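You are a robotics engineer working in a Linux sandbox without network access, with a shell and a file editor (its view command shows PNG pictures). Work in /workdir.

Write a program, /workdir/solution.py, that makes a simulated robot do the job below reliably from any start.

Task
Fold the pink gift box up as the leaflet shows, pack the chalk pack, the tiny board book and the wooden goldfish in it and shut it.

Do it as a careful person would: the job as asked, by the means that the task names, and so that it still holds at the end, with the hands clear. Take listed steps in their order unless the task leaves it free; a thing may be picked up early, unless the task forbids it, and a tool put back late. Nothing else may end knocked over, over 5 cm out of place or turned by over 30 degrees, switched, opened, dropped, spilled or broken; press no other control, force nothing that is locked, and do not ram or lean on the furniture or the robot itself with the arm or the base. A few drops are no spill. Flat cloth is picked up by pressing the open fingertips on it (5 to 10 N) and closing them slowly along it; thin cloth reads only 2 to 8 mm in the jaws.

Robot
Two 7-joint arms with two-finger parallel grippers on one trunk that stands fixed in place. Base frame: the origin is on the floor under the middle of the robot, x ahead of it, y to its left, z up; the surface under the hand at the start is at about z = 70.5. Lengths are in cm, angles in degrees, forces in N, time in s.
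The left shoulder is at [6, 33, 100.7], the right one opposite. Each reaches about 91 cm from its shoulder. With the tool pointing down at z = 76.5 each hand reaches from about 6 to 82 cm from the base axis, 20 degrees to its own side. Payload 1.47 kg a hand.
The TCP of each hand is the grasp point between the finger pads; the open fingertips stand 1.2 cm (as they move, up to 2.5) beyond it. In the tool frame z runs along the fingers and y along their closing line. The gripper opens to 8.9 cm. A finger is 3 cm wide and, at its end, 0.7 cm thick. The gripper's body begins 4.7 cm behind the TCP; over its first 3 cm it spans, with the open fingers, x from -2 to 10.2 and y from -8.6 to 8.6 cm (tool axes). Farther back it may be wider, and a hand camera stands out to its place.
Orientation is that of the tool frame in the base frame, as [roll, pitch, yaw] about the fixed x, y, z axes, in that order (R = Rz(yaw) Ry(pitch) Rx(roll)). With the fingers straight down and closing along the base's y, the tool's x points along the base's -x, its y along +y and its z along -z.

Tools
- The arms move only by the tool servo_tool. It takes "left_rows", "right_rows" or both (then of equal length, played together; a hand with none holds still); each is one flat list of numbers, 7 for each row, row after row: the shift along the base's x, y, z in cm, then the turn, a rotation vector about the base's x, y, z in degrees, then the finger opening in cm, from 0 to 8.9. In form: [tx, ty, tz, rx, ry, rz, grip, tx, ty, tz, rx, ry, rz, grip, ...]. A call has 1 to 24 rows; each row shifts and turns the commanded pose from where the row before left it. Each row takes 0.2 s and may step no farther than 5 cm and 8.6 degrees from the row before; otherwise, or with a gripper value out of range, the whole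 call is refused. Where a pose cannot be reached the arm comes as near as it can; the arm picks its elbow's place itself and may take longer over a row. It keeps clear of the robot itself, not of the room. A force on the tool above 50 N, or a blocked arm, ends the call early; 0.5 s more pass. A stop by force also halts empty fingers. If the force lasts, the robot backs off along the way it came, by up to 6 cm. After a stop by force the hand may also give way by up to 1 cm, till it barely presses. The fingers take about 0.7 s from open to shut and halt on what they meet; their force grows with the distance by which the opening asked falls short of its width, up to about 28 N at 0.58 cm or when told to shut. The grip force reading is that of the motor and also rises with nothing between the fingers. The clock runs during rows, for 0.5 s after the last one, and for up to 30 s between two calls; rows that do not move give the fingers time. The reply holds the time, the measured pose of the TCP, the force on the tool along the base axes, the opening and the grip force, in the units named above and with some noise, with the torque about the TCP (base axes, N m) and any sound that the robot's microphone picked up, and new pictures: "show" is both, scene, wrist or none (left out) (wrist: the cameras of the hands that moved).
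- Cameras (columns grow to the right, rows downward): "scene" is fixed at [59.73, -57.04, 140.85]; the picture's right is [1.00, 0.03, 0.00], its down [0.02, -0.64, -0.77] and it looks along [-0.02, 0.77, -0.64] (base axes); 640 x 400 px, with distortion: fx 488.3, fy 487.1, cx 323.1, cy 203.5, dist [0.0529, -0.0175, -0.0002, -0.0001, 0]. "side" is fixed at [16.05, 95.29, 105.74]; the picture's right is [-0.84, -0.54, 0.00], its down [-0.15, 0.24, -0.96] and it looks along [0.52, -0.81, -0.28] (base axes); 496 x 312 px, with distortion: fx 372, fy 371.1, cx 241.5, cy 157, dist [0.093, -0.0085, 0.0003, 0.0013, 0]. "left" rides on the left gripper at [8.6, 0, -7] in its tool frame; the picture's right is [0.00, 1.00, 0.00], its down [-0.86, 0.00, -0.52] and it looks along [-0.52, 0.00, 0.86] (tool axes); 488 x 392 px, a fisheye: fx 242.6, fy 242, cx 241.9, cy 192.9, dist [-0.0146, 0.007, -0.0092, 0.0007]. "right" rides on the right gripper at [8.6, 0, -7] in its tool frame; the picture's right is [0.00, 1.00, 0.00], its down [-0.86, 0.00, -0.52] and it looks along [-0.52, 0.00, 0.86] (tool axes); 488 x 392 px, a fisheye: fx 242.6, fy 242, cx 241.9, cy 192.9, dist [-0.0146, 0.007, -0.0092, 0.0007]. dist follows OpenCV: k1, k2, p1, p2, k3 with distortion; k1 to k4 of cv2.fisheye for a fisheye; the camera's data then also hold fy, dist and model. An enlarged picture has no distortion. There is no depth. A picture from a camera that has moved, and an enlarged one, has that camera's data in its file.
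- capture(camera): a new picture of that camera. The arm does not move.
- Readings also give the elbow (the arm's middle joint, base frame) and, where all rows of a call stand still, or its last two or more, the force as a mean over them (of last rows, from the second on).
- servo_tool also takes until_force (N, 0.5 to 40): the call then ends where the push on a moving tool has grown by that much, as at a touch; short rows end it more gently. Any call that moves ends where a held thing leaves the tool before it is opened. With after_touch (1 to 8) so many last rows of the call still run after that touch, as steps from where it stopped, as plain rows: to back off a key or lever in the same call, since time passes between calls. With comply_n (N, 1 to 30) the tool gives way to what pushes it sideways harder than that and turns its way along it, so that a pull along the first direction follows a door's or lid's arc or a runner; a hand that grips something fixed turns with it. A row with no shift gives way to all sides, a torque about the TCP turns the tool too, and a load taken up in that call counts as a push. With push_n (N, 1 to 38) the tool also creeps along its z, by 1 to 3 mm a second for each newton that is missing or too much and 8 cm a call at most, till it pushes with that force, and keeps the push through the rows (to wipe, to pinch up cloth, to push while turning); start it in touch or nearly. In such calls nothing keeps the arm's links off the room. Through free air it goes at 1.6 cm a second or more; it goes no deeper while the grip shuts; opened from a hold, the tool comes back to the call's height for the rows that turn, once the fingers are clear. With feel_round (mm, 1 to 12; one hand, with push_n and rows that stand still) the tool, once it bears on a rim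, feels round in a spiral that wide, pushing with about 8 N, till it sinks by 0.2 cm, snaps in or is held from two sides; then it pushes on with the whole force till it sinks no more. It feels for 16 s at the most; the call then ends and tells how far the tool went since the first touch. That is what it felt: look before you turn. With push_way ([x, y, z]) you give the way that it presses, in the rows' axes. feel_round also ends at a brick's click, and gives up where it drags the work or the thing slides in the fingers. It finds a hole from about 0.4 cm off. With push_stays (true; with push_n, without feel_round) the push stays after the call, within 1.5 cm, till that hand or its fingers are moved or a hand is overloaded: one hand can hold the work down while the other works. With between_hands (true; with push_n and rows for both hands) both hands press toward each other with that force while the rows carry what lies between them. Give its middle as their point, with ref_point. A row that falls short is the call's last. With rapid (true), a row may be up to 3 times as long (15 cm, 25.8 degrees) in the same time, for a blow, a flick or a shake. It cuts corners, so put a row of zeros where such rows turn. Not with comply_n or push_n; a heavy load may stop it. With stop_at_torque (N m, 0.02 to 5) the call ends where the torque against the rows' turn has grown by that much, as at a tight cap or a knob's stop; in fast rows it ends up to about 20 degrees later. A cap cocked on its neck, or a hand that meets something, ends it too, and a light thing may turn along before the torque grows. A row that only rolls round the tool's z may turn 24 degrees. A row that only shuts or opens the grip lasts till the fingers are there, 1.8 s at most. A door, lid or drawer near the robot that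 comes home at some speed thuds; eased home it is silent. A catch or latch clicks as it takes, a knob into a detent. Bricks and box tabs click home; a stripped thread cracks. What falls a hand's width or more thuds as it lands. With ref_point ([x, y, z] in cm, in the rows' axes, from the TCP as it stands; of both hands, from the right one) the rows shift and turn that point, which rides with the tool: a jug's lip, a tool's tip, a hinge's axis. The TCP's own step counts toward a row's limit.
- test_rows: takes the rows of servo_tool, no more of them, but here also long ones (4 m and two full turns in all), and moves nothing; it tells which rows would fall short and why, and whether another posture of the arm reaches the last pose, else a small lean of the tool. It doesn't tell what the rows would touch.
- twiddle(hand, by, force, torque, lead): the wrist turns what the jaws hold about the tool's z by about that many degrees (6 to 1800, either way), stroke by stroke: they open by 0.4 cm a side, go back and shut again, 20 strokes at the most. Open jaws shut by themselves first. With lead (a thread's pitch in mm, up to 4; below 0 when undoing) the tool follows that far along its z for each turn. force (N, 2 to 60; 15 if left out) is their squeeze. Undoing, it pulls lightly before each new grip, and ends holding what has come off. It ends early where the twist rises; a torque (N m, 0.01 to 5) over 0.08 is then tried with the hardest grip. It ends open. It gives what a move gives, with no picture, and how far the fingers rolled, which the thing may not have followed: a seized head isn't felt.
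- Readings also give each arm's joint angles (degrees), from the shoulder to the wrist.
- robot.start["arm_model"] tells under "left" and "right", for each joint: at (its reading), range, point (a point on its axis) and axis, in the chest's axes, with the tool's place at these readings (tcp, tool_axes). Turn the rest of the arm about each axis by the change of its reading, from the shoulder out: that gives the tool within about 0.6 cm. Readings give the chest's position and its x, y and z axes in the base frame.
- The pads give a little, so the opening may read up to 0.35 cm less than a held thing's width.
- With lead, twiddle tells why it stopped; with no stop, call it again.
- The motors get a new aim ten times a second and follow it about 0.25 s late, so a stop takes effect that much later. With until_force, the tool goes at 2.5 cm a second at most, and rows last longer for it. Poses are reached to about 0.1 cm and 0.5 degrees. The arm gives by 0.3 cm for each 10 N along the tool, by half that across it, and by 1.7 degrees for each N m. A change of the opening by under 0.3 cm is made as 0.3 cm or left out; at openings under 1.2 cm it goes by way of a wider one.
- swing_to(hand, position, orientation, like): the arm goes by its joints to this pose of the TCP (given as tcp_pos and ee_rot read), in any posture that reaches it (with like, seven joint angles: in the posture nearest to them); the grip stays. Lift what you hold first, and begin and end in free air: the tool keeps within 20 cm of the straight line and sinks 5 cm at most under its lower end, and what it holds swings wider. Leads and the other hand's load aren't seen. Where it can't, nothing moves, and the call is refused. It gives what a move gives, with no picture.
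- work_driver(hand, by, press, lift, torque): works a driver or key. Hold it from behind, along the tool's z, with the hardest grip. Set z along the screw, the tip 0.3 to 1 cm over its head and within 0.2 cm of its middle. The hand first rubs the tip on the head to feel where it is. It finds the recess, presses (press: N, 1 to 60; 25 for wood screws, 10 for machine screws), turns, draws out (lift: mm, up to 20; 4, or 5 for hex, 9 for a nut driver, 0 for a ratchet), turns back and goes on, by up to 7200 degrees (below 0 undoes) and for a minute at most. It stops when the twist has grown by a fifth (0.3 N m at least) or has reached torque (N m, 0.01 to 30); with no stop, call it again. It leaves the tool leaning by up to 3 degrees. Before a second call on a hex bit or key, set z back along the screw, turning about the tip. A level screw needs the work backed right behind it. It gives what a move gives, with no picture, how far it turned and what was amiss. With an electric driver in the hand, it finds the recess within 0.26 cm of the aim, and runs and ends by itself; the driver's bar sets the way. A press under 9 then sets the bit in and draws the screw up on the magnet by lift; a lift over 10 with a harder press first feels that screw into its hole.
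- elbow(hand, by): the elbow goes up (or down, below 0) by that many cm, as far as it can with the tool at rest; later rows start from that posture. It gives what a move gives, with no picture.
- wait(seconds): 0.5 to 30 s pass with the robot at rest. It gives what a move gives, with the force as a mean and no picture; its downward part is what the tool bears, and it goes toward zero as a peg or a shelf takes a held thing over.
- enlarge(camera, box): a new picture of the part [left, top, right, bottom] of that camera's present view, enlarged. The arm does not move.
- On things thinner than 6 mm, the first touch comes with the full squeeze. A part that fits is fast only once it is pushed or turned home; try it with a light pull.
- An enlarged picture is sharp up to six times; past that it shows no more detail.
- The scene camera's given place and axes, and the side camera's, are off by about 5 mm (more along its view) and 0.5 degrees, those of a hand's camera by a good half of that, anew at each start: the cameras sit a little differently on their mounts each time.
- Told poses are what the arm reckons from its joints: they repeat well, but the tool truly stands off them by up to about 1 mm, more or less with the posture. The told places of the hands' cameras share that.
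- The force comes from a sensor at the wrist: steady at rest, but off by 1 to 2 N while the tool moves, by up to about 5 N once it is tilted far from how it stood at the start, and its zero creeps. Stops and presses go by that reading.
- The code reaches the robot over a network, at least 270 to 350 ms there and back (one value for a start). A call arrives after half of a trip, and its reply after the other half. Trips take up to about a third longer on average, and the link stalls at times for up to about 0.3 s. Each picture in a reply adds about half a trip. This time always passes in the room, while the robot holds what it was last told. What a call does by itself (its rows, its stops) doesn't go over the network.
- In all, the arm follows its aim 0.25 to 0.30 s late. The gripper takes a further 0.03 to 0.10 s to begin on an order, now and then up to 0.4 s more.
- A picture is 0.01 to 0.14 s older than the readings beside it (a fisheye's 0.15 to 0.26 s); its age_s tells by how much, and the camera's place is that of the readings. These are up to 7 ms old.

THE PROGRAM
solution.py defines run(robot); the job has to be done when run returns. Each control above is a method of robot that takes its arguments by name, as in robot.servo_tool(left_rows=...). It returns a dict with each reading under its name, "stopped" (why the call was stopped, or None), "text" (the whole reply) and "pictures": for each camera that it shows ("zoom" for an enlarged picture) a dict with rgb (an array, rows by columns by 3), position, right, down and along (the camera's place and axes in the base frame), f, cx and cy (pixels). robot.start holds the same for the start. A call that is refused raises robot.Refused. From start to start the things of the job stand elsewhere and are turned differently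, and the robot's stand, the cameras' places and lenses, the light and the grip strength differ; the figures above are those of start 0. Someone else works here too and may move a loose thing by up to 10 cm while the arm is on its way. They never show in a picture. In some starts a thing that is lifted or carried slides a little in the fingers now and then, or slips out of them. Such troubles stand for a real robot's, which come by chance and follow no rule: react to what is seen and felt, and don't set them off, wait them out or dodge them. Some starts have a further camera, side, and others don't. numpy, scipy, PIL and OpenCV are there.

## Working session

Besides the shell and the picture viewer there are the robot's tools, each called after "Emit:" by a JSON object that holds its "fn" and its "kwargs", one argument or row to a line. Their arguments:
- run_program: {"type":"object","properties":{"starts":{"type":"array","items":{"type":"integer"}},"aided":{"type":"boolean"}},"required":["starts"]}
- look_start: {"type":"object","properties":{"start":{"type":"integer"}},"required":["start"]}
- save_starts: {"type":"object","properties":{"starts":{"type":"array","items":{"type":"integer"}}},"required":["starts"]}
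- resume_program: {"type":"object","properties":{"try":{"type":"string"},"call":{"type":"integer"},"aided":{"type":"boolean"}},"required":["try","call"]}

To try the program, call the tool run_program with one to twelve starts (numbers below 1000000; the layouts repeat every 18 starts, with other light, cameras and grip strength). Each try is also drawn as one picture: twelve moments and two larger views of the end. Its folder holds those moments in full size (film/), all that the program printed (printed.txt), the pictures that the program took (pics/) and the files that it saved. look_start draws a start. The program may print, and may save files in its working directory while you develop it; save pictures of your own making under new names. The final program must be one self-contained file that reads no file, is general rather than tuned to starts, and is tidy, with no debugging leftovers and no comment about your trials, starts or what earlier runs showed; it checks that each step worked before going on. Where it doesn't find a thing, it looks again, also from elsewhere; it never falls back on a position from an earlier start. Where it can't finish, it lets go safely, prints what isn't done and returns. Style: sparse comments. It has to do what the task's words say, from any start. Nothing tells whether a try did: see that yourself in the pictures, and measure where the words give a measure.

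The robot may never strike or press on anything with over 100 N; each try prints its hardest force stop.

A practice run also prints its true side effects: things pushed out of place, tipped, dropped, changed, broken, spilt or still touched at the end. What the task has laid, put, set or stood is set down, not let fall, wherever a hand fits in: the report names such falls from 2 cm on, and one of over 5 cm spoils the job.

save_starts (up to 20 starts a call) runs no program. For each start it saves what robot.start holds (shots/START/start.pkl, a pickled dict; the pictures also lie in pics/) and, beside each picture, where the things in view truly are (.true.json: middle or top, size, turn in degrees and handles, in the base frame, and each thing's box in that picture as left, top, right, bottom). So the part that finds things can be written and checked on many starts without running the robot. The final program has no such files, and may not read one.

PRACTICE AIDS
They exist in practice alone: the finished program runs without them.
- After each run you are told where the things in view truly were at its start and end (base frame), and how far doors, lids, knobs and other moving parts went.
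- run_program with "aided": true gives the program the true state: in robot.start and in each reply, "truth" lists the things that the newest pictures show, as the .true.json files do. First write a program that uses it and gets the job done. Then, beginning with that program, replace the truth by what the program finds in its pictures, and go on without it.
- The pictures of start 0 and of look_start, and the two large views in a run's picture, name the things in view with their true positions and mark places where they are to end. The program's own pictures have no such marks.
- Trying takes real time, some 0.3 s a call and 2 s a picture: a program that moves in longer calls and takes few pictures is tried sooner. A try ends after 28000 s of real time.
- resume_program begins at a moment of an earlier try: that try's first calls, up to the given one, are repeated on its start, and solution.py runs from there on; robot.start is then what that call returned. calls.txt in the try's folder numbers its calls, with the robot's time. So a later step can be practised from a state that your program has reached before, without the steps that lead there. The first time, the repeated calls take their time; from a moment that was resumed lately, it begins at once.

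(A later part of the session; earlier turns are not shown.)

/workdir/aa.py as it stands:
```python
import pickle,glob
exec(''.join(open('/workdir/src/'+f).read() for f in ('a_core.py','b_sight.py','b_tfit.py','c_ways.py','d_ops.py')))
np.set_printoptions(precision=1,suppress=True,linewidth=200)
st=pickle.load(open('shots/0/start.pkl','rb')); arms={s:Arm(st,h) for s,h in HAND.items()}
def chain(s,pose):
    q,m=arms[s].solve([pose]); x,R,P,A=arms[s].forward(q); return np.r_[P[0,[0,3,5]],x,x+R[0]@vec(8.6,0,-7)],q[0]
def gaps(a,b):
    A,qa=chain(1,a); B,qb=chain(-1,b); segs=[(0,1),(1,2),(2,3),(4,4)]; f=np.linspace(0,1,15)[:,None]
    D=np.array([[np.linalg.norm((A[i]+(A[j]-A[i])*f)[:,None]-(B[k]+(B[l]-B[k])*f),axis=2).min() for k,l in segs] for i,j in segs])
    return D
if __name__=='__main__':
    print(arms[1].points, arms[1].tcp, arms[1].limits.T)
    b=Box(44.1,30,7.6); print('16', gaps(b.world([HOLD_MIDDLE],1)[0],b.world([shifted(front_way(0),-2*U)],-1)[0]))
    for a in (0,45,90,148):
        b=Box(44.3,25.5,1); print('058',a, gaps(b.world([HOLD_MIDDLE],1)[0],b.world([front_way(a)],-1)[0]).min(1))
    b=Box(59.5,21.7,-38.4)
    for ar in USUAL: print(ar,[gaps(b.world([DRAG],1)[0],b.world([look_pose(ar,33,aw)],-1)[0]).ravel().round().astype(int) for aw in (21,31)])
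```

```bash
cd /workdir; cat src/e_main.py src/z_dev.py; cat build.sh lg dev/w1.py sub.py
```

```text
    def spot_toy(self, toy, view):
        place = find_toy(toy, view, TRAY, self.room.from_things > 0.5)
        if place is not None:
            self.toys[toy] = place
        return place

    def seek_toy(self, toy):
        """Looks where the toy was last, then over the tray and on the way to the box."""
        tray, beside = self.room.tray[:2], self.box.point(-18 * V)[:2]
        for spot in (self.toys.get(toy, tray)[:2], tray, beside, tray + (10, 0), tray - (0, 12), self.box.place[:2]):
            self.bot.glide(-1, self.outlook(-1, USUAL, 31.0, 15.0, Box(*spot, 0)))
            if self.spot_toy(toy, *self.views(-1)) is not None:
                return
        raise Failed("the %s isn't to be seen" % toy)

    def grasp_for(self, toy):
        """The best pose across the toy's width, with its lean and depth; it leans toward its camera side only."""
        (length, width, height), (x, y, yaw, *_), arm = TOYS[toy], self.toys[toy], self.bot.arms[-1]
        floor = TRAY if self.room.from_tray[cells(vec(x, y))] < 0 else TABLE
        body = np.array([(10.4, 0, -8), (0, 8.6, -6), (0, -8.6, -6), (0, 0, -20)])
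        options = []
        for lean in (10, 20, 30):
            depth = 1.28 - 1.6 * sind(lean) - 0.3 * (length == width)
            for side in yaw + np.arange(0, 360, 90 if length == width else 180):
                pose = tips_at(vec(x, y, floor + height - depth), tool(side, lean, side), width)
                near_box = np.maximum(0, ((8, 15, 24) - np.abs(self.box.local(pose[0] + body @ pose[1].T))).min(1)).max()
                fingers = pose[0] + np.outer((1, -1), pose[1][:, 1]) * (width / 2 + 1.2)
                crowded = sum(np.maximum(0, 1.6 + other[4] / 2 - np.linalg.norm(fingers[:, :2] - other[:2], axis=1)).max()
                              for name, other in self.toys.items() if name != toy and name not in self.packed)
                short = arm.shortfall([pose, shifted(pose, 6 * Z)] + self.box.world([stow_pose(0.9, 0, 1.2, lean, width)])).max()
                options.append((short + near_box + crowded + lean / 100 + abs(arm.twist(*pose[:2]) - 60) / 2000, lean, depth, pose))
        return min(options, key=lambda option: option[0])[1:]

    def take(self, toy):
        bot, width = self.bot, TOYS[toy][1]
        if toy not in self.toys:
            self.seek_toy(toy)
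        lean, depth, pose = self.grasp_for(toy)
        for _ in range(5):
            above, before = opened(shifted(pose, 6 * Z), width + 2.4), pose
            bot.glide(-1, above)
            if self.spot_toy(toy, *self.views(-1)) is None:
                self.seek_toy(toy)
            lean, depth, pose = self.grasp_for(toy)
            if np.linalg.norm(pose[0] + 6 * Z - bot.aim(-1)[0]) < 1.2 and np.linalg.norm(rotvec(pose[1] @ before[1].T)) < 12:
                break
        else:
            raise Failed("the %s doesn't lie still" % toy)
        wide = opened(pose, width + 2.4)
        bot.move(-1, [shifted(wide, 2.2 * Z)], step=1.5)
        if bot.move(-1, [wide], step=0.4, until_force=5):
            raise Failed("the fingers meet something beside the %s" % toy)
        bot.grip(-1, width - 0.6, step=0.5)
        if abs(bot.pose(-1)[2] - width + 0.1) > 0.42:
            raise Failed("the %s isn't square between the fingers" % toy)
        return lean, depth

    def stow(self, toy, lean, depth):
        """Carries the toy low and round to the box's right side, then over its wall and down."""
        bot, (length, width, height), (v, clear) = self.bot, TOYS[toy], SLOTS[toy]
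        taken = bot.aim(-1)

        def at(u, v, z):
            return opened(self.box.world([stow_pose(u, v, z, lean, width)])[0], taken[2])

        bot.carrying = True
        bot.move(-1, [shifted(taken, 1.5 * Z), shifted(taken, 3.2 * Z)], step=0.7)
        bot.move(-1, [shifted(bot.aim(-1), min(0, tips_of(self.planned(-1))[1] - 27) * self.box.axes[:, 1])], step=2.0)
        bot.glide(-1, at(-1, -27, 4.4))
        bot.play()
        if not self.update(self.views(1)):
            raise Failed("the box isn't to be seen")
        low = CARD + height - depth + clear
        bot.move(-1, [at(-1, -18, 4.4), at(-1, -15, 8.2), at(-1, v, 8.2)], step=2.0)
        for u in (0.7, -0.1):
            bot.move(-1, [at(u, v, 7.6)], step=1.0)
            if not bot.move(-1, [at(u, v, low + 0.6)], step=0.5, until_force=4):
                bot.move(-1, [at(u, v, low - 0.3 * (not clear))], step=0.15, until_force=3)
            if tips_of(bot.pose(-1))[2] - TABLE < 4.6:
                break
        else:
            raise Failed("the %s doesn't go down into the box" % toy)
        bot.carrying = False
        bot.grip(-1, width + 0.6)
        self.lift(-1, 2)

    def put_back(self, taken):
        """Sets a toy that is still in the fingers down where it was taken."""
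        bot = self.bot
        if bot.pose(-1)[2] > bot.aim(-1)[2] + 0.15:
            bot.move(-1, [shifted(bot.aim(-1), max(0, TABLE + 9 - tips_of(bot.aim(-1))[2]) * Z)], step=1.0)
            bot.glide(-1, shifted(taken, 7 * Z))
            bot.move(-1, [taken], step=0.4, until_force=4)

    def spread(self, v):
        """Opens the fingers between the two toys in the box, to make room for the third."""
        def at(grip, height):
            return stow_pose(0.7, -v, height, 10, grip)

        self.go(-1, [at(0.0, 8), at(0.0, 2.8)], step=1.5)
        if not self.go(-1, [at(0.0, 1.2)], step=0.4, until_force=3):
            self.bot.grip(-1, 4.6, step=0.4)
            self.bot.grip(-1, 4.0)
        self.lift(-1, 2)

    def rise_inside(self):
        """Takes the right hand to where it looks down into the box."""
        if np.abs(tips_of(self.planned(-1))[:2]).max() < 6:
            self.go(-1, [shifted(self.planned(-1), max(0, 9 - tips_of(self.planned(-1))[2]) * Z), PEEK], step=2.0)
        else:
            self.stand_back(1)
            self.glide(-1, shifted(PEEK, 14 * V))
            self.go(-1, [PEEK])

    def look_inside(self):
        self.rise_inside()
        views = self.views(-1, 1)
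        if not self.update(views[1:]):
            self.go(-1, [shifted(PEEK, 22 * V)])
            self.look()
            self.rise_inside()
            views = self.views(-1)
        floor = footprint([rectangle(10.8, 16.2)], self.box.place, 0.5)
        found = {toy: find_toy(toy, views[0], TABLE + CARD, floor) for toy in TOYS}
        self.packed = {toy: place for toy, place in found.items() if place is not None}

    def pack(self, toy):
        if self.holder or self.plan(FOR_PACKING, (-1,))[1] is not None:
            self.bring(FOR_PACKING, -1)
            self.let_go()
        if tips_of(self.planned(1))[1] < 15 or tips_of(self.planned(1))[2] < HIGH - 1:
            self.stand_back(1)
        if SLOTS[toy][1] and len(self.packed) == 2:
            (left, a), (right, b) = sorted(((self.box.local(vec(*p[:2], 0))[1], TOYS[t][1]) for t, p in self.packed.items()), reverse=True)
            if 1.5 < left - a / 2 - right - b / 2 < 5.6:
                self.rise_inside()
                self.spread((left - a / 2 + right + b / 2) / 2)
                self.rise_inside()
        if tips_of(self.planned(-1))[1] < 15:
            self.go(-1, [shifted(self.planned(-1), (20 - tips_of(self.planned(-1))[1]) * V)], step=4.0)
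        grasp = self.take(toy)
        taken = self.bot.aim(-1)
        try:
            self.stow(toy, *grasp)
        except Failed:
            self.put_back(taken)
            raise

    def work(self, what, done, step, look=None):
        """Repeats a step, told how often it has been tried, until a look shows that it is done."""
        for attempt in range(5):
            if done():
                return
            try:
                step(attempt)
                (look or self.look)()
            except Failed as why:
                print("%s: %s" % (what, why))
                self.retreat()
                self.look()
                if look:
                    look()
        if not done():
            raise Failed("couldn't " + what)

    def fold_side(self, s):
        def angle(*parts):
            return self.angle(*parts, side=s)

        self.work("square the lid", lambda: self.angle("back") > 81 and self.angle("back", "lid") < 94, lambda n: self.square_lid(4 * n))
        self.work("raise the %s wall" % HAND[s], lambda: angle("outer") > 35 and angle("top", "inner") > 36, lambda n: self.raise_side(s))
        self.work("lock the %s wall" % HAND[s], lambda: s in self.seated and angle("outer") > 82, lambda n: self.lock_side(s, 19 + 3 * n))

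    def do(self):
        angle, work = self.angle, self.work
        for view in self.survey():
            for toy in TOYS:
                self.spot_toy(toy, view)
        work("fold the front wall", lambda: angle("front") > 70, lambda n: self.fold_front())
        work("lift the lid", lambda: angle("lid") > 8 or angle("back") > 18, lambda n: self.prise_lid(8.5 + 1.5 * n))
        work("lift the back wall", lambda: angle("back") > 18, lambda n: self.lift_back())
        work("fold the back wall", lambda: angle("back") > 80, lambda n: self.push_back(148 + 3 * n))
        for s in (-1, 1):
            work("fold the %s ears" % HAND[s], lambda: not self.unfolded_ears(s), lambda n: self.fold_ears(s, 160 + 3 * n))
        for s in (1, -1):
            self.fold_side(s)
        for toy in TOYS:
            work("pack the " + toy, lambda: toy in self.packed, lambda n: self.pack(toy), self.look_inside)
        self.go(-1, [shifted(self.planned(-1), 14 * V)])
        self.look()
        for s in (-1, 1):
            work("fold the %s wing" % HAND[s], lambda: angle("wing", side=s) > 84, lambda n: self.fold_wing(s, 162 + 4 * n))
        work("bend the flap", lambda: angle("flap") > 36, lambda n: self.bend_flap(93 + 8 * n))
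        work("tuck the flap in", lambda: angle("lid") > 72 and angle("flap") > 70, lambda n: self.tuck(2 * n))
        work("shut the lid", lambda: angle("lid") > 87, lambda n: self.press_lid())
        self.let_go()
        self.look()


def run(robot):
    job = Job(robot)
    try:
        job.do()
    except Failed as why:
        print("Not done:", why)
        job.retreat()


import builtins, pickle, sys, time, traceback
_LOG, _TRACE = open("log.txt", "w"), open("trace.txt", "w")
np.set_printoptions(precision=2, suppress=True, linewidth=200)
def note(*a): builtins.print(*a, file=_LOG, flush=True); builtins.print(*a, file=_TRACE, flush=True)
def trace(*a): builtins.print(*a, file=_TRACE, flush=True)
print = note
NAMES = {"front wall": "front", "back wall": "back", "tuck flap": "flap"}
def _name(t):
    n = t["name"][14:]
    return NAMES.get(n, n).replace(" outer wall", " outer").replace(" inner wall", " inner").replace(" wall top", " top").replace("lid wing", "wing")
def true_angles(T): return {_name(t): t["now"] for t in T.values() if "now" in t and "gift" in t["name"]}
def abbr(k): return "".join(w[0] for w in k.split()) if " " in k else k
def short(A, least=2.5): return " ".join("%s=%.0f" % (abbr(k), v) for k, v in sorted(A.items()) if abs(v) > least)
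def true_place(T):
    b = T.get("pink gift box")
    if b is None: return None
    yaw = wrap(b["yaw"] + 90); c = np.array(b["centre"][:2]); num = 0; den = 25.
    for n, p in (("front wall", (-5.4, 0)), ("back wall", (5.4, 0)), ("left outer wall", (0, 8.83)), ("right outer wall", (0, -8.83))):
        t = T.get("pink gift box " + n)
        if t: w = np.dot(p, p); num += w * wrap(azimuth(np.array(t["pivot"][:2]) - c) - azimuth(p) - yaw); den += w
    return vec(*c, yaw + num / den)
CALLS, TRUTH, WATCH, LOOKS, MODE, JOB, BASE, STOP = [0], {}, set(), [0], {"net": True, "save": True, "limit": 1400, "tries": 4}, [], {}, set()
def _caller():
    f = sys._getframe(1); names = []
    while f:
        n = f.f_code.co_name
        if (n in Job.__dict__ or n in Bench.__dict__) and not n.startswith("_") and n not in ("do", "work", "fold_side", "go", "glide"): names.append("%s:%d" % (n, f.f_lineno) if not names else n)
        f = f.f_back
    return "/".join(names[::-1]) or "-"
def _scene(bot):
    if "truth" not in bot.api.start: return {}
    CALLS[0] += 1
    return {t["name"]: t for t in bot.api.capture(camera="scene").get("truth", [])}
_call = Robot.call
def _logged(self, control, **a):
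    r = _call(self, control, **a); CALLS[0] += 1; n = CALLS[0]
    if r.get("pictures"):
        TRUTH.clear(); TRUTH.update({t["name"]: t for t in r.get("truth", [])})
        for p in r["pictures"].values(): p["n"] = n
    ex = [l for l in r["text"].split("\n") if l.strip() and not l.startswith(("left_", "right_", "t:", "chest", "left joints", "right joints", "stopped", "picture", "Picture", "stops so far"))]
    who = _caller()
    if ex: note("   !", n, who, [e[:130] for e in ex])
    if r.get("stopped") and ("until_force" not in a or "limit" in r["stopped"]) and "left the tool" not in r["stopped"]: note("   stopped", n, who, r["stopped"][:110])
    if control == "swing_to": note("   swing", n, who)
    if JOB and JOB[0].box is not None:
        B = JOB[0].box; parts = []
        for s, h in HAND.items():
            if h + "_rows" in a or control != "servo_tool" or JOB[0].holder == s:
                F = vec(*r.get(h + "_mean force", r[h + "_wrist_force"])) @ B.axes
                parts.append("%s%s %s F%s w%.2f" % (h[0].upper(), len(a.get(h + "_rows", ())) // 7, B.local(tips_of(self.measured(s))).round(2), F.round(0).astype(int), self.measured(s)[2]))
        extra = ""
        if any(w in who for w in WATCH) and control == "servo_tool":
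            T = _scene(self); tp = true_place(T)
            extra = "| %s | d %s" % (short({k: v + 1e-9 for k, v in true_angles(T).items() if abs(v - BASE.get(k, 0)) > 1.5}, 0), None if tp is None else (tp - B.place).round(1))
        trace("    ", n, "t%.0f" % r["t"], who, " ".join(parts), {k: v for k, v in a.items() if k in ("until_force", "push_n")} or "", "STOP" if r.get("stopped") else "", extra)
    return r
Robot.call = _logged
_init = Job.__init__
def _logged_init(self, robot): _init(self, robot); JOB.append(self)
Job.__init__ = _logged_init
def _dump(self, views, prior, T):
    if not MODE["save"]: return
    pickle.dump(dict(views=[({k: v for k, v in w.picture.items() if k != "rgb"}, [s for s in HAND if self.mounts[s] is w.mount][0], w.other_hand) for w in views], truth=T, prior=prior,
                     mounts=self.mounts, result=(self.box.place, dict(self.box.angles)), who=_caller(), n=CALLS[0]), open("look%03d.pkl" % LOOKS[0], "wb"))
_update = Bench.update
def _logged_update(self, views):
    LOOKS[0] += 1; T = dict(TRUTH); T = _scene(self.bot) | T; tp, A = true_place(T), true_angles(T)
    prior = (self.box.place.copy(), dict(self.box.angles), dict(self.before), set(self.seated), self.held_at is CLAMP)
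    t = time.process_time(); ok = _update(self, views); t = time.process_time() - t
    _dump(self, views, prior, T)
    got = self.box.angles
    shown = " ".join("%s=%.0f%s" % (abbr(k), v, "(%.0f)" % A[k] if k in A else "") for k, v in sorted(got.items()) if abs(A.get(k, v) - BASE.get(k, 0)) > 2.5 or k in prior[2] or abs(A.get(k, v) - v) > 6)
    err = "" if tp is None else "err %s" % (self.box.place - tp).round(2)
    if MODE["net"] and tp is not None:
        off = {k: v for k, v in A.items() if k in got and abs(got[k] - v) > 10 and not (k[-3:] == "ear" and k.split()[0] in [HAND[s] for s in self.seated])}
        if off or not ok or np.abs((self.box.place - tp) / (0.6, 0.6, 2.5)).max() > 1:
            err += " NET %s" % list(off); self.box.place = tp; self.box.angles.update(off); self.before = {}; ok = True
    note(" look", LOOKS[0], "n", CALLS[0], self.box.place.round(1), "d", (self.box.place - prior[0]).round(1), shown, err, "" if ok else "UNSEEN", "%.1fs" % t)
    BASE.update(got); BASE.update(A)
    return ok
Bench.update = _logged_update
_work = Job.work
def _state(self):
    if MODE["save"]: pickle.dump({k: v for k, v in self.__dict__.items() if k not in ("bot", "room", "tolerated", "box")} | {"box": self.box.__dict__, "sent": self.bot.sent, "queue": self.bot.queue,
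        "held": [k for k, v in globals().items() if v is self.held_at and k.isupper()]}, open("state%04d.pkl" % CALLS[0], "wb"))
def _logged_work(self, what, done, step, look=None):
    def logged(n):
        if self.bot.reading["t"] > MODE["limit"] or n >= MODE["tries"]: raise SystemExit
        note("#", what, n, "n", CALLS[0], "t", self.bot.reading["t"]); _state(self); step(n)
    if what in STOP: raise SystemExit
    _work(self, what, done, logged, look)
Job.work = _logged_work
_plan = Bench.plan
def _logged_plan(self, needs, sides):
    t = time.process_time(); s, goal = _plan(self, needs, sides); t = time.process_time() - t
    if goal is not None or t > 1:
        g = self.box.place if goal is None else goal
        note("  plan", [k for k, v in globals().items() if v is needs][0], s, goal, "lack", needs.lack_of_room(s, g[None], self.room, 0).round(1), needs.lack_of_reach(s, g[None], self.bot.arms, 0).round(1), "%.1fs" % t)
    return s, goal
Bench.plan = _logged_plan
_calibrate = calibrate
def calibrate(box, silhouettes, mounts):
    prior = box.place.copy(); t = time.process_time(); m = _calibrate(box, silhouettes, mounts); t = time.process_time() - t
    T = dict(TRUTH); T = _scene(JOB[0].bot) | T; tp = true_place(T); _dump(JOB[0], [s.view for s in silhouettes], (prior,), T)
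    note("calibrate %.3f" % m, box.place, "" if tp is None else "err %s" % (box.place - tp), mounts[1], mounts[-1], "%.1fs" % t, [(*t["centre"][:2], t["yaw"] % 180) for t in T.values() if "tray" in t["name"]])
    TRUTH.update(T)
    return m
_survey = Bench.survey
def _logged_survey(self):
    r = _survey(self)
    note("survey edge", self.room.edge, "tray", self.room.tray, "things cm2", (self.room.from_things == 0).sum() / 16)
    if MODE["save"]: pickle.dump((self.room.__dict__, {k: self.bot.api.start[k] for k in ("arm_model", "chest position")}), open("room.pkl", "wb"))
    return r
Bench.survey = _logged_survey
_find_toy = find_toy
def find_toy(toy, view, floor, where):
    r = _find_toy(toy, view, floor, where); t = TRUTH.get(toy)
    if r is not None or t and floor == TRAY: (trace if r is None or t is None or np.linalg.norm(r[:2] - t["centre"][:2]) < .4 else note)("  toy", toy, "n", view.picture.get("n"), r, t and (t["centre"], round(t["yaw"] % 180)))
    return r
_run = run
def run(robot):
    try: _run(robot)
    except SystemExit: note("exit")
    except Exception: note(traceback.format_exc())
    note("END n", CALLS[0], "t", JOB[0].bot.reading["t"])
#!/bin/bash
# dev build: ./build.sh dev/xN.py
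cd /workdir; cat src/[a-y]_*.py src/z_dev.py $1 > solution.py; python3 -m pyflakes solution.py 2>/dev/null | grep -v redefinition; python3 -c "import ast;ast.parse(open('solution.py').read())"
#!/bin/bash
cd /workdir; for d in $(ls -d runs/* | tail -${1:-1}); do echo "== $d"; cat $d/log.txt; done
WATCH.update(["lock_side","tuck","bend_flap","press_lid","fold_wing","raise_side","square_lid"])
def sub(f,*pairs):
    f='/workdir/src/'+f if not f.startswith('/') else f
    s=open(f).read()
    for a,b in pairs:
        assert s.count(a)==1,(f,a,s.count(a)); s=s.replace(a,b)
    open(f,'w').write(s)
```

```bash
cd /workdir; ls runs | tail -8; cat dry.py; cat aa3.py; cat r7.py
```

```text
057_start7
057_start8
058_start2
059_start0
059_start16
059_start3
059_start7
060_start2
# dry run without physics: python3 dry.py [layouts]
import sys,pickle,json,os,glob
os.makedirs('/tmp/dry%d'%os.getpid(),exist_ok=True)
code=''.join(open(f).read() for f in sorted(glob.glob('/workdir/src/*.py')))
chk=open('/workdir/chk.py').read().split('\n',2)[2]
EDGES=[40.5,40.5,35,45,35,50,45,40.5,40.5,40.5,45,45,40.5,40.5,40.5,40.5,35,45]
def stack():
    f=sys._getframe(1); names=[]
    while f: names.append(f.f_code.co_name); f=f.f_back
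    return names
def one(n):
    G={}; os.chdir('/tmp/dry%d'%os.getpid()); exec(compile(code,'sol','exec'),G); exec(chk,G); np=G['np']; globals().update({k:G[k] for k in 'vec rot Rotation HAND tips_of TABLE Box TOYS PANELS'.split()})
    st=pickle.load(open(f'/workdir/shots/{n}/start.pkl','rb')); T={}; st.pop('truth',None)
    for c in ('scene','left','right'):
        for t in json.load(open(f'/workdir/shots/{n}/pics/000_{c}.true.json'))['things']: T[t['name']]=t
    JOB=G['JOB']; worst={}; G['MODE']['save']=False; TAG={}
    mv=G['Robot'].move
    def move(self,s,way,*a,**k):
        names=stack(); j=JOB[0]; ang=None
        if j.box is not None: ang=dict(j.box.angles)|(j.before if 'enter' in names else {})
        tag=('/'.join([x for x in names if (x in G['Job'].__dict__ or x in G['Bench'].__dict__) and x not in('go','do','work','fold_side')][::-1]),ang,'glide' in names or 'leave' in names or 'enter' in names)
        opts={x:k.pop(x) for x in list(k) if x not in('step','turn','rest','together')}
        if opts or self.queue[-s] and not k.get('together'): self.play()
        n0=len(self.queue[s]); mv(self,s,way,*a,**k)
        for p in self.queue[s][n0:]: TAG.setdefault(tuple(p[0].round(2)),tag)
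        return bool(opts) and self.play(**opts)
    G['Robot'].move=move
    class Fake:
        Refused=KeyError; start=st
        def __init__(s):
            s.p={h:(vec(*st[h+'_tcp_pos']),Rotation.from_euler('xyz',st[h+'_ee_rot'],degrees=True).as_matrix(),8.9) for h in HAND.values()}; s.t=0; s.arms={h:G['Arm'](st,h) for h in HAND.values()}
        def reply(s,stopped=None,text='',show=None):
            r={'t':round(s.t),'stopped':stopped,'text':text}; names=stack(); j=JOB[0]
            if show: r['pictures']={h:dict(st['pictures'][h]) for h in HAND.values()}; s.t+=2
            for h,(p,R,g) in s.p.items():
                if g==0 and ('pinch' in names or j.holder and HAND[j.holder]==h and (j.held_at is G['CLAMP'] or j.held_at[2]==.28)): g=.28
                if 'take' in names and g<5 and abs(tips_of((p,R,g))[2]-72)<1: g+=.5
                r.update({h+'_tcp_pos':p,h+'_ee_rot':Rotation.from_matrix(R).as_euler('xyz',degrees=True),h+'_grip_width':g,h+'_wrist_force':[0,0,3],h+'_joint angles':s.arms[h].solve([(p,R)])[0][0] if show else np.zeros(7)})
            return r
        def servo_tool(s,left_rows=None,right_rows=None,until_force=None,show=None,**k):
            assert not(left_rows and right_rows) or len(left_rows)==len(right_rows)
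            names=stack(); stop=None; PP={}
            for h,given in (('left',left_rows),('right',right_rows)):
                if not given: continue
                rows=np.reshape(given,(-1,7)); assert len(rows)<=24
                assert np.linalg.norm(rows[:,:3],axis=1).max()<=5 and np.linalg.norm(rows[:,3:6],axis=1).max()<=8.6 and 0<=rows[:,6].min() and rows[:,6].max()<=8.9,rows
                if until_force==2.5: rows=rows[:int(len(rows)*.48)]; stop='touch'
                P=PP[h]=[]
                for r in rows:
                    p,R,g=s.p[h]; s.p[h]=(p+r[:3],rot(r[3:6])@R,r[6]); P.append(s.p[h])
            dt=np.full(len(rows),.2)
            if until_force: dt=np.maximum(dt,np.linalg.norm(rows[:,:3],axis=1)/2.5)
            s.t+=dt.sum()+.9
            j=JOB[0]; B=j.box
            for h,P in PP.items():
                m=s.arms[h].solve(P)[1]; o='left' if h=='right' else 'right'; tree=None
                for i,q in enumerate(P):
                    who,ang,free=TAG.get(tuple(q[0].round(2)),('?',None,False))
                    if m[i]>.3: worst[who+' REACH '+h]=min(worst.get(who+' REACH '+h,9),-m[i])
                    if not(CHECK and B is not None and j.room is not None and i%2==0): continue
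                    loc=lambda q:(B.local(q[0]),B.axes.T@q[1],q[2])
                    if tree is None or o in PP: tree=G['cKDTree'](np.concatenate(list(G['hand_pts'](loc(PP[o][i] if o in PP else s.p[o])).values()))[::3])
                    pts=np.concatenate(list(G['hand_pts'](loc(q)).values()))[::3]; near=pts[(abs(pts[:,0]-8)<22)&(abs(pts[:,1])<24)&(pts[:,2]<25)]
                    D={'hands':tree.query(pts)[0].min()-1}
                    if not any(w in who for w in('take','stow','put_back')): D['room']=j.room.clearance(B.point(pts)).min()+.5
                    if len(near) and free and ang and ('leave' not in who or np.linalg.norm(tips_of(loc(q))*[1,1,1])>22): D.update({k:G['dist'](near,k,ang) for k in PANELS})
                    for k,d in D.items():
                        key=who+' '+h[0]+' '+k
                        if d<.6: worst[key]=min(worst.get(key,9),d)
            return s.reply(stop,show=show)
        def swing_to(s,hand,position,orientation,like): s.p[hand]=(vec(*position),Rotation.from_euler('xyz',orientation,degrees=True).as_matrix(),s.p[hand][2]); return s.reply()
        def wait(s,seconds): s.t+=seconds; return s.reply()
    J=G['Job']; stowed=set()
    def spot(self,toy,view): self.toys[toy]=vec(*T[toy]['centre'][:2],T[toy]['yaw'],*TOYS[toy][:2]); return self.toys[toy]
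    J.spot_toy=spot; so=J.stow
    def stow(self,toy,*a): so(self,toy,*a); stowed.add(toy)
    J.stow=stow
    G['find_toy']=lambda toy,*a: vec(*JOB[0].box.point(vec(.7,G['SLOTS'][toy][0],0))[:2],0,*TOYS[toy][:2]) if toy in stowed else None
    ss=J.lock_side
    def lock_side(self,s,f): ss(self,s,f); self.seated.add(s); self.box.angles.update({HAND[s] + " top": 90, HAND[s] + " inner": 90, "back": 89})
    J.lock_side=lock_side
    def upd(self,views): self.before={}; return True
    G['_update']=upd
    tp=G['true_place'](T); G['find_blank']=lambda v: tp; G['_calibrate']=lambda *a:0
    def rinit(self,views,place):
        self.edge=EDGES[n%18]; t=([t for t in T.values() if 'tray' in t['name']]+[dict(centre=[55,-21],yaw=90,size=[27,20])])[0]; self.tray=vec(*t['centre'][:2],t['yaw'],1)
        tray=G['footprint']([G['rectangle'](*t['size'][:2])],self.tray,.3); self.from_tray=G['distance_to'](tray)-G['distance_to'](~tray); m=tray&False
        for t in T.values():
            if 'gift' in t['name'] or 'tray' in t['name'] or t['name'] in TOYS or 'size' not in t or max(t['size'][:2])>40: continue
            if 'leaflet' in t['name'] and not LEAF: continue
            m|=G['footprint']([G['rectangle'](*t['size'][:2])],vec(*t['centre'][:2],t['yaw']))
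        self.from_things=G['distance_to'](m)
    G['Room'].__init__=rinit
    G['run'](Fake()); G['_LOG'].close()
    L=open('log.txt').read().split('\n')
    print('==',n,tp.round(),'edge',EDGES[n%18]); print('\n'.join(l for l in L if VERB or not l.startswith((' look','#','calib','survey'))).strip())
    print('; '.join('%s %.1f'%kv for kv in worst.items()))
CHECK='-c' in sys.argv; VERB='-v' in sys.argv; LEAF=True
for n in [int(a) for a in sys.argv[1:] if a[0]!='-']: one(n)
from aa import *
def balls(s,poses):
    q,m=arms[s].solve(poses); x,R,P,A=arms[s].forward(q); sh,el,wr=P[:,0],P[:,3],P[:,5]
    return np.stack([(sh+el)/2,el,el+(wr-el)*.35,el+(wr-el)*.7,wr,P[:,6],x-9*R[:,:,2],x+R@vec(8.6,0,-7)],1)
RAD=np.array([8,8,9,9,8,6,4.5,6.])
def gap(a,b,full=False):
    D=np.linalg.norm(balls(1,[a])[0][:,None]-balls(-1,[b])[0],axis=2)-RAD-RAD[:,None]
    return (round(D.min(),1),tuple(int(x) for x in np.unravel_index(D.argmin(),D.shape))) if full else D.min()
if __name__=='__main__':
    out=[o for o in pickle.load(open('runs/060_start2/probe.pkl','rb')) if o]; B=[];K=[]
    for s,ways,text in out:
        bad=[int(x) for x in re.findall(r'row (\d+): the arm would meet the other arm',text)]
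        if bad: i=min(bad)-1; B.append(gap(ways[1][i],ways[-1][i],1))
        elif 'short' not in text: K.append(min(gap(ways[1][i],ways[-1][i],1) for i in (19,21,23)))
    print([(float(a),b) for a,b in sorted(B)]); print([(float(a),b) for a,b in sorted(K)[:40]],len(K))
    b=Box(44.1,30,7.6); far=porch(shifted(front_way(0),-2*U),2,LOW)[0]; print('16',gap(b.world([HOLD_MIDDLE],1)[0],b.world([far],-1)[0],1))
    b=Box(44.3,25.5,1); print('058',[gap(b.world([HOLD_MIDDLE],1)[0],b.world([p],-1)[0],1) for p in FOR_FRONT.work])
    b=Box(59.5,21.7,-38.4); print('7',[gap(b.world([DRAG],1)[0],b.world([look_pose(120,33,aw)],-1)[0],1) for aw in (21,31)])
    for name,N,s,pl in (('front',FOR_FRONT,1,(50.6,31.9,15.9)),('front',FOR_FRONT,1,(54.3,24.4,4.9)),('back',FOR_BACK,1,(43.8,36.3,12.1)),('ears',FOR_EARS,-1,(48.4,35.9,-5.9)),('ears',FOR_EARS,1,(48.6,35.7,16.7)),('sq',FOR_SQUARING,1,(48.6,35.7,16.7)),('side',FOR_SIDE,1,(48.6,35.7,16.7)),('side',FOR_SIDE,-1,(53.7,30.2,-11.5)),('wing',FOR_WING,-1,(53.7,18,-11.5)),('wing',FOR_WING,1,(53.7,16,6)),('shut',FOR_SHUTTING,-1,(50,20,12))):
        b=Box(*pl); print(name,s,[float(min(gap(*[b.world([p],s)[0],b.world([h],-s)[0]][::s]) for h in N.other[2::3]).round()) for p in N.work])
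from aa import *
import sys
flap=entered([flap_grip(90, 0, 0), flap_grip(90, 0, 92)], 9, BESIDE)
tuck=entered([flap_way(*FLAP_KEYS[0]), flap_way(*FLAP_KEYS[-1]), wedge_way(*WEDGE_KEYS[3]), LID_PRESS], 4.5, ABOVE)
def back(to,v=0,lean=60): return entered([shifted(poke(vec(5.54, v, 4.3), -U, tool(to-85, lean, to)), 2 * U)], 6, BESIDE)
def table(name,work,other,s,x):
    N=Needs(work,other); print(name,'s',s,'x',x)
    for y in (10,16,22,28):
        P=np.array([(x,y,p) for p in range(-60,61,10)]); a=N.lack_of_reach(s,P,arms,1); b=N.lack_of_reach(s,P,arms,0)
        print('  y',y,' '.join('  OK' if i==0 else '  ok' if j==0 else '%4.0f'%j for i,j in zip(a,b)))
print('phi   ',' '.join('%4d'%p for p in range(-60,61,10)))
for x in (54,58):
    table('flap+back55',flap,back(55),-1,x); table('flap+back70',flap,back(70),-1,x); table('flap+clamp',flap,CLAMPING,-1,x)
    table('tuck+back55',tuck,back(55),-1,x); table('tuck+back55',tuck,back(55),1,x); table('tuck+back70',tuck,back(70),1,x)
```

```bash
cd /workdir; cat runs/059_start3/log.txt | cut -c1-220; cat vlib.py
```

```text
   swing 3 survey:969
   swing 5 survey:969
calibrate 0.003 [62.28 22.46 -5.13] err [ 0.08  0.06 -0.13] [-0.17  0.29  0.02 -0.12  0.21 -0.09] [ 0.11  0.25  0.16 -0.22  0.04 -0.17] 2.9s []
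survey edge 46.25 tray [ 60.75 -13.25  93.     0.61] things cm2 594.75
# fold the front wall 0 n 9 t 23.2
  plan FOR_FRONT 1 [53.75 24.    0.  ] lack [0.] [0.] 0.6s
 look 1 n 16 [62.3 22.5 -5.3] d [ 0.1  0.1 -0.1]  err [ 0.15  0.14 -0.26]  0.1s
 look 2 n 23 [55.5 23.7  1.8] d [ 1.8 -0.3  1.8]  err [ 0.04  0.1  -0.11]  0.4s
   swing 24 fold_front/bring/look:1010
  plan FOR_FRONT 1 [53.75 24.    6.  ] lack [0.] [0.] 0.6s
 look 3 n 32 [55.5 23.7  1.8] d [ 0. -0.  0.]  err [ 0.05  0.08 -0.1 ]  0.1s
 look 4 n 37 [54.  24.1  4.8] d [ 0.2  0.1 -1.2]  err [ 0.1   0.06 -0.03]  0.3s
 look 5 n 43 [54.3 24.4  4.9] d [0.3 0.3 0.1]  err [0.1  0.16 0.06]  0.2s
 look 6 n 48 [54.3 24.5  3.9] d [-0.   0.1 -1. ] front=82(82) err [-0.11  0.21 -0.06]  0.3s
   swing 49 look:1010
# lift the lid 0 n 50 t 130.3
  plan FOR_BACK 1 [48.75 30.    6.  ] lack [0.] [0.] 0.7s
 look 7 n 56 [54.4 24.1  4. ] d [ 0.2 -0.4  0. ] front=90(90) err [ 0.05  0.   -0.1 ]  0.1s
 look 8 n 59 [48.8 30.   5.8] d [ 0.  -0.  -0.2]  err [ 0.2   0.06 -0.37]  0.1s
 look 9 n 66 [49.1 30.4  6. ] d [0.3 0.5 0.2] front=82(82) err [0.07 0.13 0.19]  0.2s
 look 10 n 75 [49.  30.4  6.8] d [-0.1 -0.   0.8] lid=11(11) err [ 0.1   0.11 -0.06]  0.3s
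# lift the back wall 0 n 75 t 200.6
 look 11 n 82 [48.9 30.2  6.8] d [-0.1 -0.2  0. ]  err [ 0.09  0.18 -0.03]  0.2s
 look 12 n 88 [49.  30.3  6.4] d [ 0.1  0.1 -0.5] back=24(24) lid=17(16) err [0.07 0.17 0.18]  0.6s
# fold the back wall 0 n 88 t 245.5
 look 13 n 95 [48.8 30.   6.5] d [-0.1 -0.3  0.1]  err [ 0.13  0.21 -0.07]  0.3s
 look 14 n 103 [48.8 30.   6.5] d [0. 0. 0.] back=84(85) front=79(78) lid=22(20) err [ 0.14  0.23 -0.55]  0.5s
# fold the right ears 0 n 103 t 304.2
  plan FOR_EARS -1 [ 53.75  30.   -12.  ] lack [0.] [0.] 0.5s
 look 15 n 109 [49.  29.9  6.5] d [ 0.2 -0.2 -0.1] back=80(83) front=90(90) err [ 0.13  0.15 -0.26]  0.3s
 look 16 n 113 [ 53.6  29.9 -11.7] d [-0.1 -0.1  0.3]  err [0.14 0.04 0.46]  0.3s
 look 17 n 121 [ 53.9  30.2 -12.1] d [ 0.3  0.3 -0.4] back=70(73) rbe=83 rfe=88(86) err [ 0.09  0.31 -0.33]  1.7s
# fold the left ears 0 n 121 t 368.2
  plan FOR_EARS 1 [53.75 30.   18.  ] lack [0.] [0.] 0.8s
 look 18 n 126 [53.8 29.9 18.4] d [ 0.  -0.1  0.4]  err [0.05 0.2  0.06]  0.2s
 look 19 n 132 [54.  29.7 18.5] d [ 0.2 -0.2  0.1]  err [ 0.05  0.13 -0.17]  0.2s
 look 20 n 141 [54.3 30.  18.9] d [0.3 0.2 0.3] back=72(70) lbe=86(84) lfe=91(86) err [0.15 0.27 0.51]  1.0s
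   swing 142 look:1010
# square the lid 0 n 143 t 442.1
 look 21 n 152 [54.2 29.8 18.7] d [-0.  -0.1 -0.2] back=85(83) lid=2(4) err [ 0.12  0.15 -0.09]  0.5s
# raise the left wall 0 n 152 t 465.5
 look 22 n 169 [54.2 29.8 18.6] d [-0.  -0.  -0.1] li=4 lo=47 lt=45 err [0.1  0.1  0.13]  1.1s
# lock the left wall 0 n 169 t 503.6
   ! 182 lock_side:1327 ['heard: click, click']
 look 23 n 185 [54.1 29.8 18.9] d [-0.1 -0.   0.3] back=90(88) lfe=91(90) li=92(95) lo=89 lt=96(85) err [ 0.    0.03 -0.23] NET ['left top']  0.9s
   swing 186 look:1010
# raise the right wall 0 n 187 t 551.6
  plan FOR_SIDE -1 [ 53.75  30.   -12.  ] lack [0.] [0.] 0.5s
 look 24 n 196 [ 53.8  29.9 -12.3] d [ 0.  -0.1 -0.3]  err [ 0.15 -0.03 -0.02]  0.3s
 look 25 n 207 [ 53.7  30.2 -11.5] d [-0.1  0.3  0.8] lbe=86(90) err [-0.14  0.27  0.82]  0.3s
 look 26 n 223 [ 54.   30.1 -11.8] d [ 0.3 -0.1 -0.3] ri=12 ro=50 rt=42 err [-0.34  0.07  0.33] NET []  5.2s
# lock the right wall 0 n 223 t 621.8
   ! 234 lock_side:1327 ['heard: click, click']
 look 27 n 237 [ 53.8  30.1 -11.8] d [-0.2  0.  -0. ] rfe=88(90) ri=91 ro=91 rt=90 err [-0.19  0.25  0.22]  4.9s
   swing 238 look:1010
# pack the chalk pack 0 n 239 t 672.4
  plan FOR_PACKING -1 [53.75 18.    0.  ] lack [0.] [0.] 0.9s
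 look 28 n 244 [53.8 17.8 -0.8] d [ 0.1 -0.2 -0.8]  err [ 0.02  0.14 -0.59]  0.1s
 look 29 n 253 [53.8 17.7 -0.5] d [ 0.  -0.1  0.2] lbe=86 rbe=83(90) err [ 0.03  0.01 -0.05]  0.1s
 look 30 n 258 [53.9 17.8 -0.2] d [0.  0.1 0.4] rbe=83 err [0.08 0.07 0.21]  0.2s
  toy chalk pack n 257 [ 54.95  20.67 177.51   7.75   4.48] ([54.3, 20.7, 71.6], 0)
# pack the wooden goldfish 0 n 258 t 724.6
  toy wooden goldfish n 260 [56.23 -6.5  99.46  7.64  3.66] ([56.2, -7.0, 71.9], 99)
pack the wooden goldfish: the wooden goldfish isn't square between the fingers
 look 31 n 268 [53.9 17.7 -0.7] d [-0.  -0.  -0.6] rbe=83(90) err [ 0.07  0.04 -0.26]  5.3s
 look 32 n 272 [53.9 17.8 -0.1] d [-0.   0.   0.6] rbe=83 err [0.07 0.08 0.26]  0.1s
  toy chalk pack n 271 [ 54.88  20.75 180.     7.75   4.5 ] ([54.3, 20.7, 71.6], 0)
# pack the wooden goldfish 1 n 272 t 771.3
  toy wooden goldfish n 274 [ 54.15 -12.89 101.31   6.91   3.78] ([54.3, -13.4, 71.9], 99)
pack the wooden goldfish: the fingers meet something beside the wooden goldfish
 look 33 n 284 [53.9 17.8 -0.7] d [ 0.  -0.  -0.6] rbe=83(90) err [ 0.07  0.07 -0.24]  5.1s
 look 34 n 288 [53.8 17.8 -0.2] d [-0.   0.   0.6] rbe=83 err [0.02 0.08 0.19]  0.2s
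  toy chalk pack n 287 [54.88 20.75  0.    7.75  4.5 ] ([54.3, 20.7, 71.6], 0)
# pack the wooden goldfish 2 n 288 t 828.9
 look 35 n 295 [53.8 17.8 -0.6] d [ 0.  -0.  -0.4] rbe=83(90) err [ 0.04  0.06 -0.07]  0.1s
 look 36 n 300 [53.8 17.7 -0.4] d [-0.  -0.1  0.2] rbe=83 err [ 0.04  0.06 -0.19] NET []  2.2s
  toy chalk pack n 299 [54.75 20.75  0.    8.    4.5 ] ([54.3, 20.7, 71.6], 0)
  toy wooden goldfish n 299 [55.   14.38  0.    7.5   3.75] ([54.6, 14.6, 71.6], 177)
# pack the tiny board book 0 n 300 t 862.8
 look 37 n 311 [53.8 17.8 -0.5] d [ 0.   0.1 -0.1] rbe=83(90) err [ 0.05  0.07 -0.02]  0.1s
 look 38 n 316 [53.8 17.7 -0.4] d [-0.  -0.1  0.1] rbe=83 err [ 0.05  0.07 -0.14] NET []  2.3s
  toy chalk pack n 315 [55.   22.66  2.12  7.65  4.6 ] ([54.3, 22.5, 71.6], 0)
 look 39 n 320 [53.8 17.7 -0.5] d [ 0.   0.  -0.1] rbe=83(90) err [0.   0.   0.12] NET []  5.2s
# fold the right wing 0 n 320 t 925.5
  plan FOR_WING -1 [ 53.75  18.   -12.  ] lack [0.] [0.] 0.4s
 look 40 n 329 [53.8 17.7 -0.5] d [ 0.  0. -0.] lbe=86(90) li=92(95) rbe=83 err [0.   0.   0.01] NET []  2.5s
 look 41 n 332 [ 53.7  18.1 -11.8] d [-0.   0.1  0.2]  err [ 0.05 -0.1  -0.25] NET []  2.2s
 look 42 n 341 [ 53.7  18.1 -11.7] d [0.  0.  0.1]  err [ 0.    0.   -0.09] NET []  2.3s
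 look 43 n 347 [ 53.7  18.  -11.4] d [ 0.  -0.1  0.3] rw=91(88) err [ 0.    0.1  -0.25] NET []  2.9s
   swing 348 look:1010
# fold the left wing 0 n 349 t 1010.0
  plan FOR_WING 1 [53.75 16.    6.  ] lack [0.] [0.] 0.4s
 look 44 n 358 [ 53.7  18.1 -11.2] d [0.  0.1 0.2] rw=91 err [ 0.   -0.1  -0.25] NET []  2.4s
 look 45 n 365 [53.7 16.   6.1] d [-0.   0.   0.1]  err [ 0.05  0.   -0.07] NET []  2.5s
 look 46 n 376 [53.8 15.9  6.4] d [ 0.1 -0.1  0.3] lbe=86 li=92 rbe=83(90) rw=91(88) err [-0.1   0.1  -0.34] NET []  2.5s
 look 47 n 382 [53.8 16.   6.1] d [ 0.   0.1 -0.3] lw=91(93) rbe=83(90) err [ 0.   -0.1   0.28] NET []  3.2s
   swing 383 look:1010
# bend the flap 0 n 384 t 1097.7
  plan FOR_SHUTTING -1 [53.75 12.   12.  ] lack [1.8] [0.] 4.4s
 look 48 n 395 [53.8 16.   6.1] d [ 0.   0.  -0.1] lbe=86(90) li=92(95) rbe=83 rw=91 err [0.   0.   0.06] NET []  2.4s
 look 49 n 402 [53.7 11.9 11.8] d [-0.  -0.1 -0.2]  err [0.05 0.1  0.25] NET []  2.5s
 look 50 n 405 [54.4 12.5  7.1] d [ 0.7  0.6 -4.7] lbe=86 lw=91(85) rw=91(88) err [-0.7  -0.6   4.66] NET []  5.2s
   ! 406 bend_flap/back_up/now_holding/look/views:945 ['left hand out of reach, approached as far as the arm can: row 21 (row 21: the arm is stretched; short by 1.6 cm and 8.0 degrees)']
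bend the flap: the left hand can't reach
   ! 409 retreat/let_go:1084 ['left hand out of reach, approached as far as the arm can: row 4 (row 4: the arm is stretched; short by 2.0 cm and 0.0 degrees)']
 look 51 n 411 [54.4 12.5  6.8] d [ 0.   0.  -0.3]  err [0.   0.   0.26] NET []  4.5s
# bend the flap 1 n 411 t 1161.7
  plan FOR_SHUTTING -1 [53.75 12.   12.  ] lack [1.8] [0.] 3.7s
 look 52 n 420 [54.3 12.5  6.7] d [-0.1  0.  -0.1] lbe=86(90) lw=91(93) rw=91 err [0.1  0.   0.11] NET []  2.2s
 look 53 n 423 [53.8 12.  12.4] d [0.  0.  0.4]  err [-0.05  0.   -0.35] NET []  2.5s
 look 54 n 426 [54.4 12.6  7.2] d [ 0.6  0.6 -5.2] lbe=86 lw=91(84) rw=91(88) err [-0.6 -0.6  5.2] NET []  4.9s
   swing 427 bend_flap/back_up/look:1010
   ! 430 bend_flap/back_up/now_holding/look/views:945 ['left hand out of reach, approached as far as the arm can: row 21 (row 21: the arm is stretched; short by 1.5 cm and 8.0 degrees)']
bend the flap: the left hand can't reach
   ! 433 retreat/let_go:1084 ['left hand out of reach, approached as far as the arm can: row 4 (row 4: the arm is stretched; short by 1.9 cm and 0.0 degrees)']
 look 55 n 435 [54.4 12.6  7.1] d [ 0.  0. -0.] lw=91(84) err [0.   0.   0.01] NET []  5.3s
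# bend the flap 2 n 435 t 1223.5
 look 56 n 438 [54.4 12.6  7.1] d [0. 0. 0.] lw=91(84) err [0. 0. 0.] NET []  5.6s
   ! 439 bend_flap/back_up/now_holding/look/views:945 ['left hand out of reach, approached as far as the arm can: row 20 (row 20: the arm is stretched; short by 1.6 cm and 8.0 degrees)']
bend the flap: the left hand can't reach
   ! 442 retreat/let_go:1084 ['left hand out of reach, approached as far as the arm can: row 4 (row 4: the arm is stretched; short by 1.9 cm and 0.0 degrees)']
 look 57 n 444 [54.4 12.6  7.1] d [0. 0. 0.] lw=91(84) err [0. 0. 0.] NET []  5.5s
# bend the flap 3 n 444 t 1251.5
 look 58 n 447 [54.4 12.6  7.1] d [0. 0. 0.] lw=91(84) err [0. 0. 0.] NET []  5.5s
   ! 448 bend_flap/back_up/now_holding/look/views:945 ['left hand out of reach, approached as far as the arm can: row 20 (row 20: the arm is stretched; short by 1.6 cm and 8.0 degrees)']
bend the flap: the left hand can't reach
   ! 451 retreat/let_go:1084 ['left hand out of reach, approached as far as the arm can: row 4 (row 4: the arm is stretched; short by 1.9 cm and 0.0 degrees)']
 look 59 n 453 [54.4 12.6  7.1] d [0. 0. 0.] lw=91(84) err [0. 0. 0.] NET []  5.3s
exit
END n 453 t 1279.5
from looks import *
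import time,builtins
exec(''.join(open('/workdir/src/'+f).read() for f in ('a_core.py','b_sight.py','b_tfit.py','c_ways.py','d_ops.py')))
np.set_printoptions(precision=2,suppress=True,linewidth=200)
z=open('/workdir/src/z_dev.py').read(); exec(z[z.index('NAMES ='):z.index('CALLS, TRUTH')])
def views(L): return [View(p,L['mounts'][h],o) for p,h,o in L['views']]
def true_box(L):
    tp=true_place(L['truth']); return Box(*(L['result'][0] if tp is None else tp),L['result'][1]|true_angles(L['truth']))
def res(s,box,tag=''):
    s.frame(box,1); d=cv2.GaussianBlur(s.draw(box),(0,0),1.); e=(d-s.pink[s.window])*s.open[s.window]; rgb=s.view.picture['rgb'][s.window][...,::-1]
    im=rgb.mean(-1,keepdims=True)*.9*(.5+.5*s.open[s.window][...,None])+np.dstack([np.maximum(-e,0)*500,0*e,np.maximum(e,0)*500])
    return cv2.putText(cv2.resize(np.clip(np.vstack([rgb*1.4,im]),0,255).astype(np.uint8),None,fx=1.4,fy=1.4),tag,(2,14),0,.5,(0,255,255),1)
def sheet(ims,n=4):
    H=max(i.shape[0] for i in ims); W=max(i.shape[1] for i in ims); ims=[np.pad(i,((0,H-i.shape[0]),(0,W-i.shape[1]),(0,0))) for i in ims]; ims+=[ims[0]*0]*(-len(ims)%n)
    cv2.imwrite('/workdir/v/m.jpg',np.vstack([np.hstack(ims[i:i+n]) for i in range(0,len(ims),n)]))
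```

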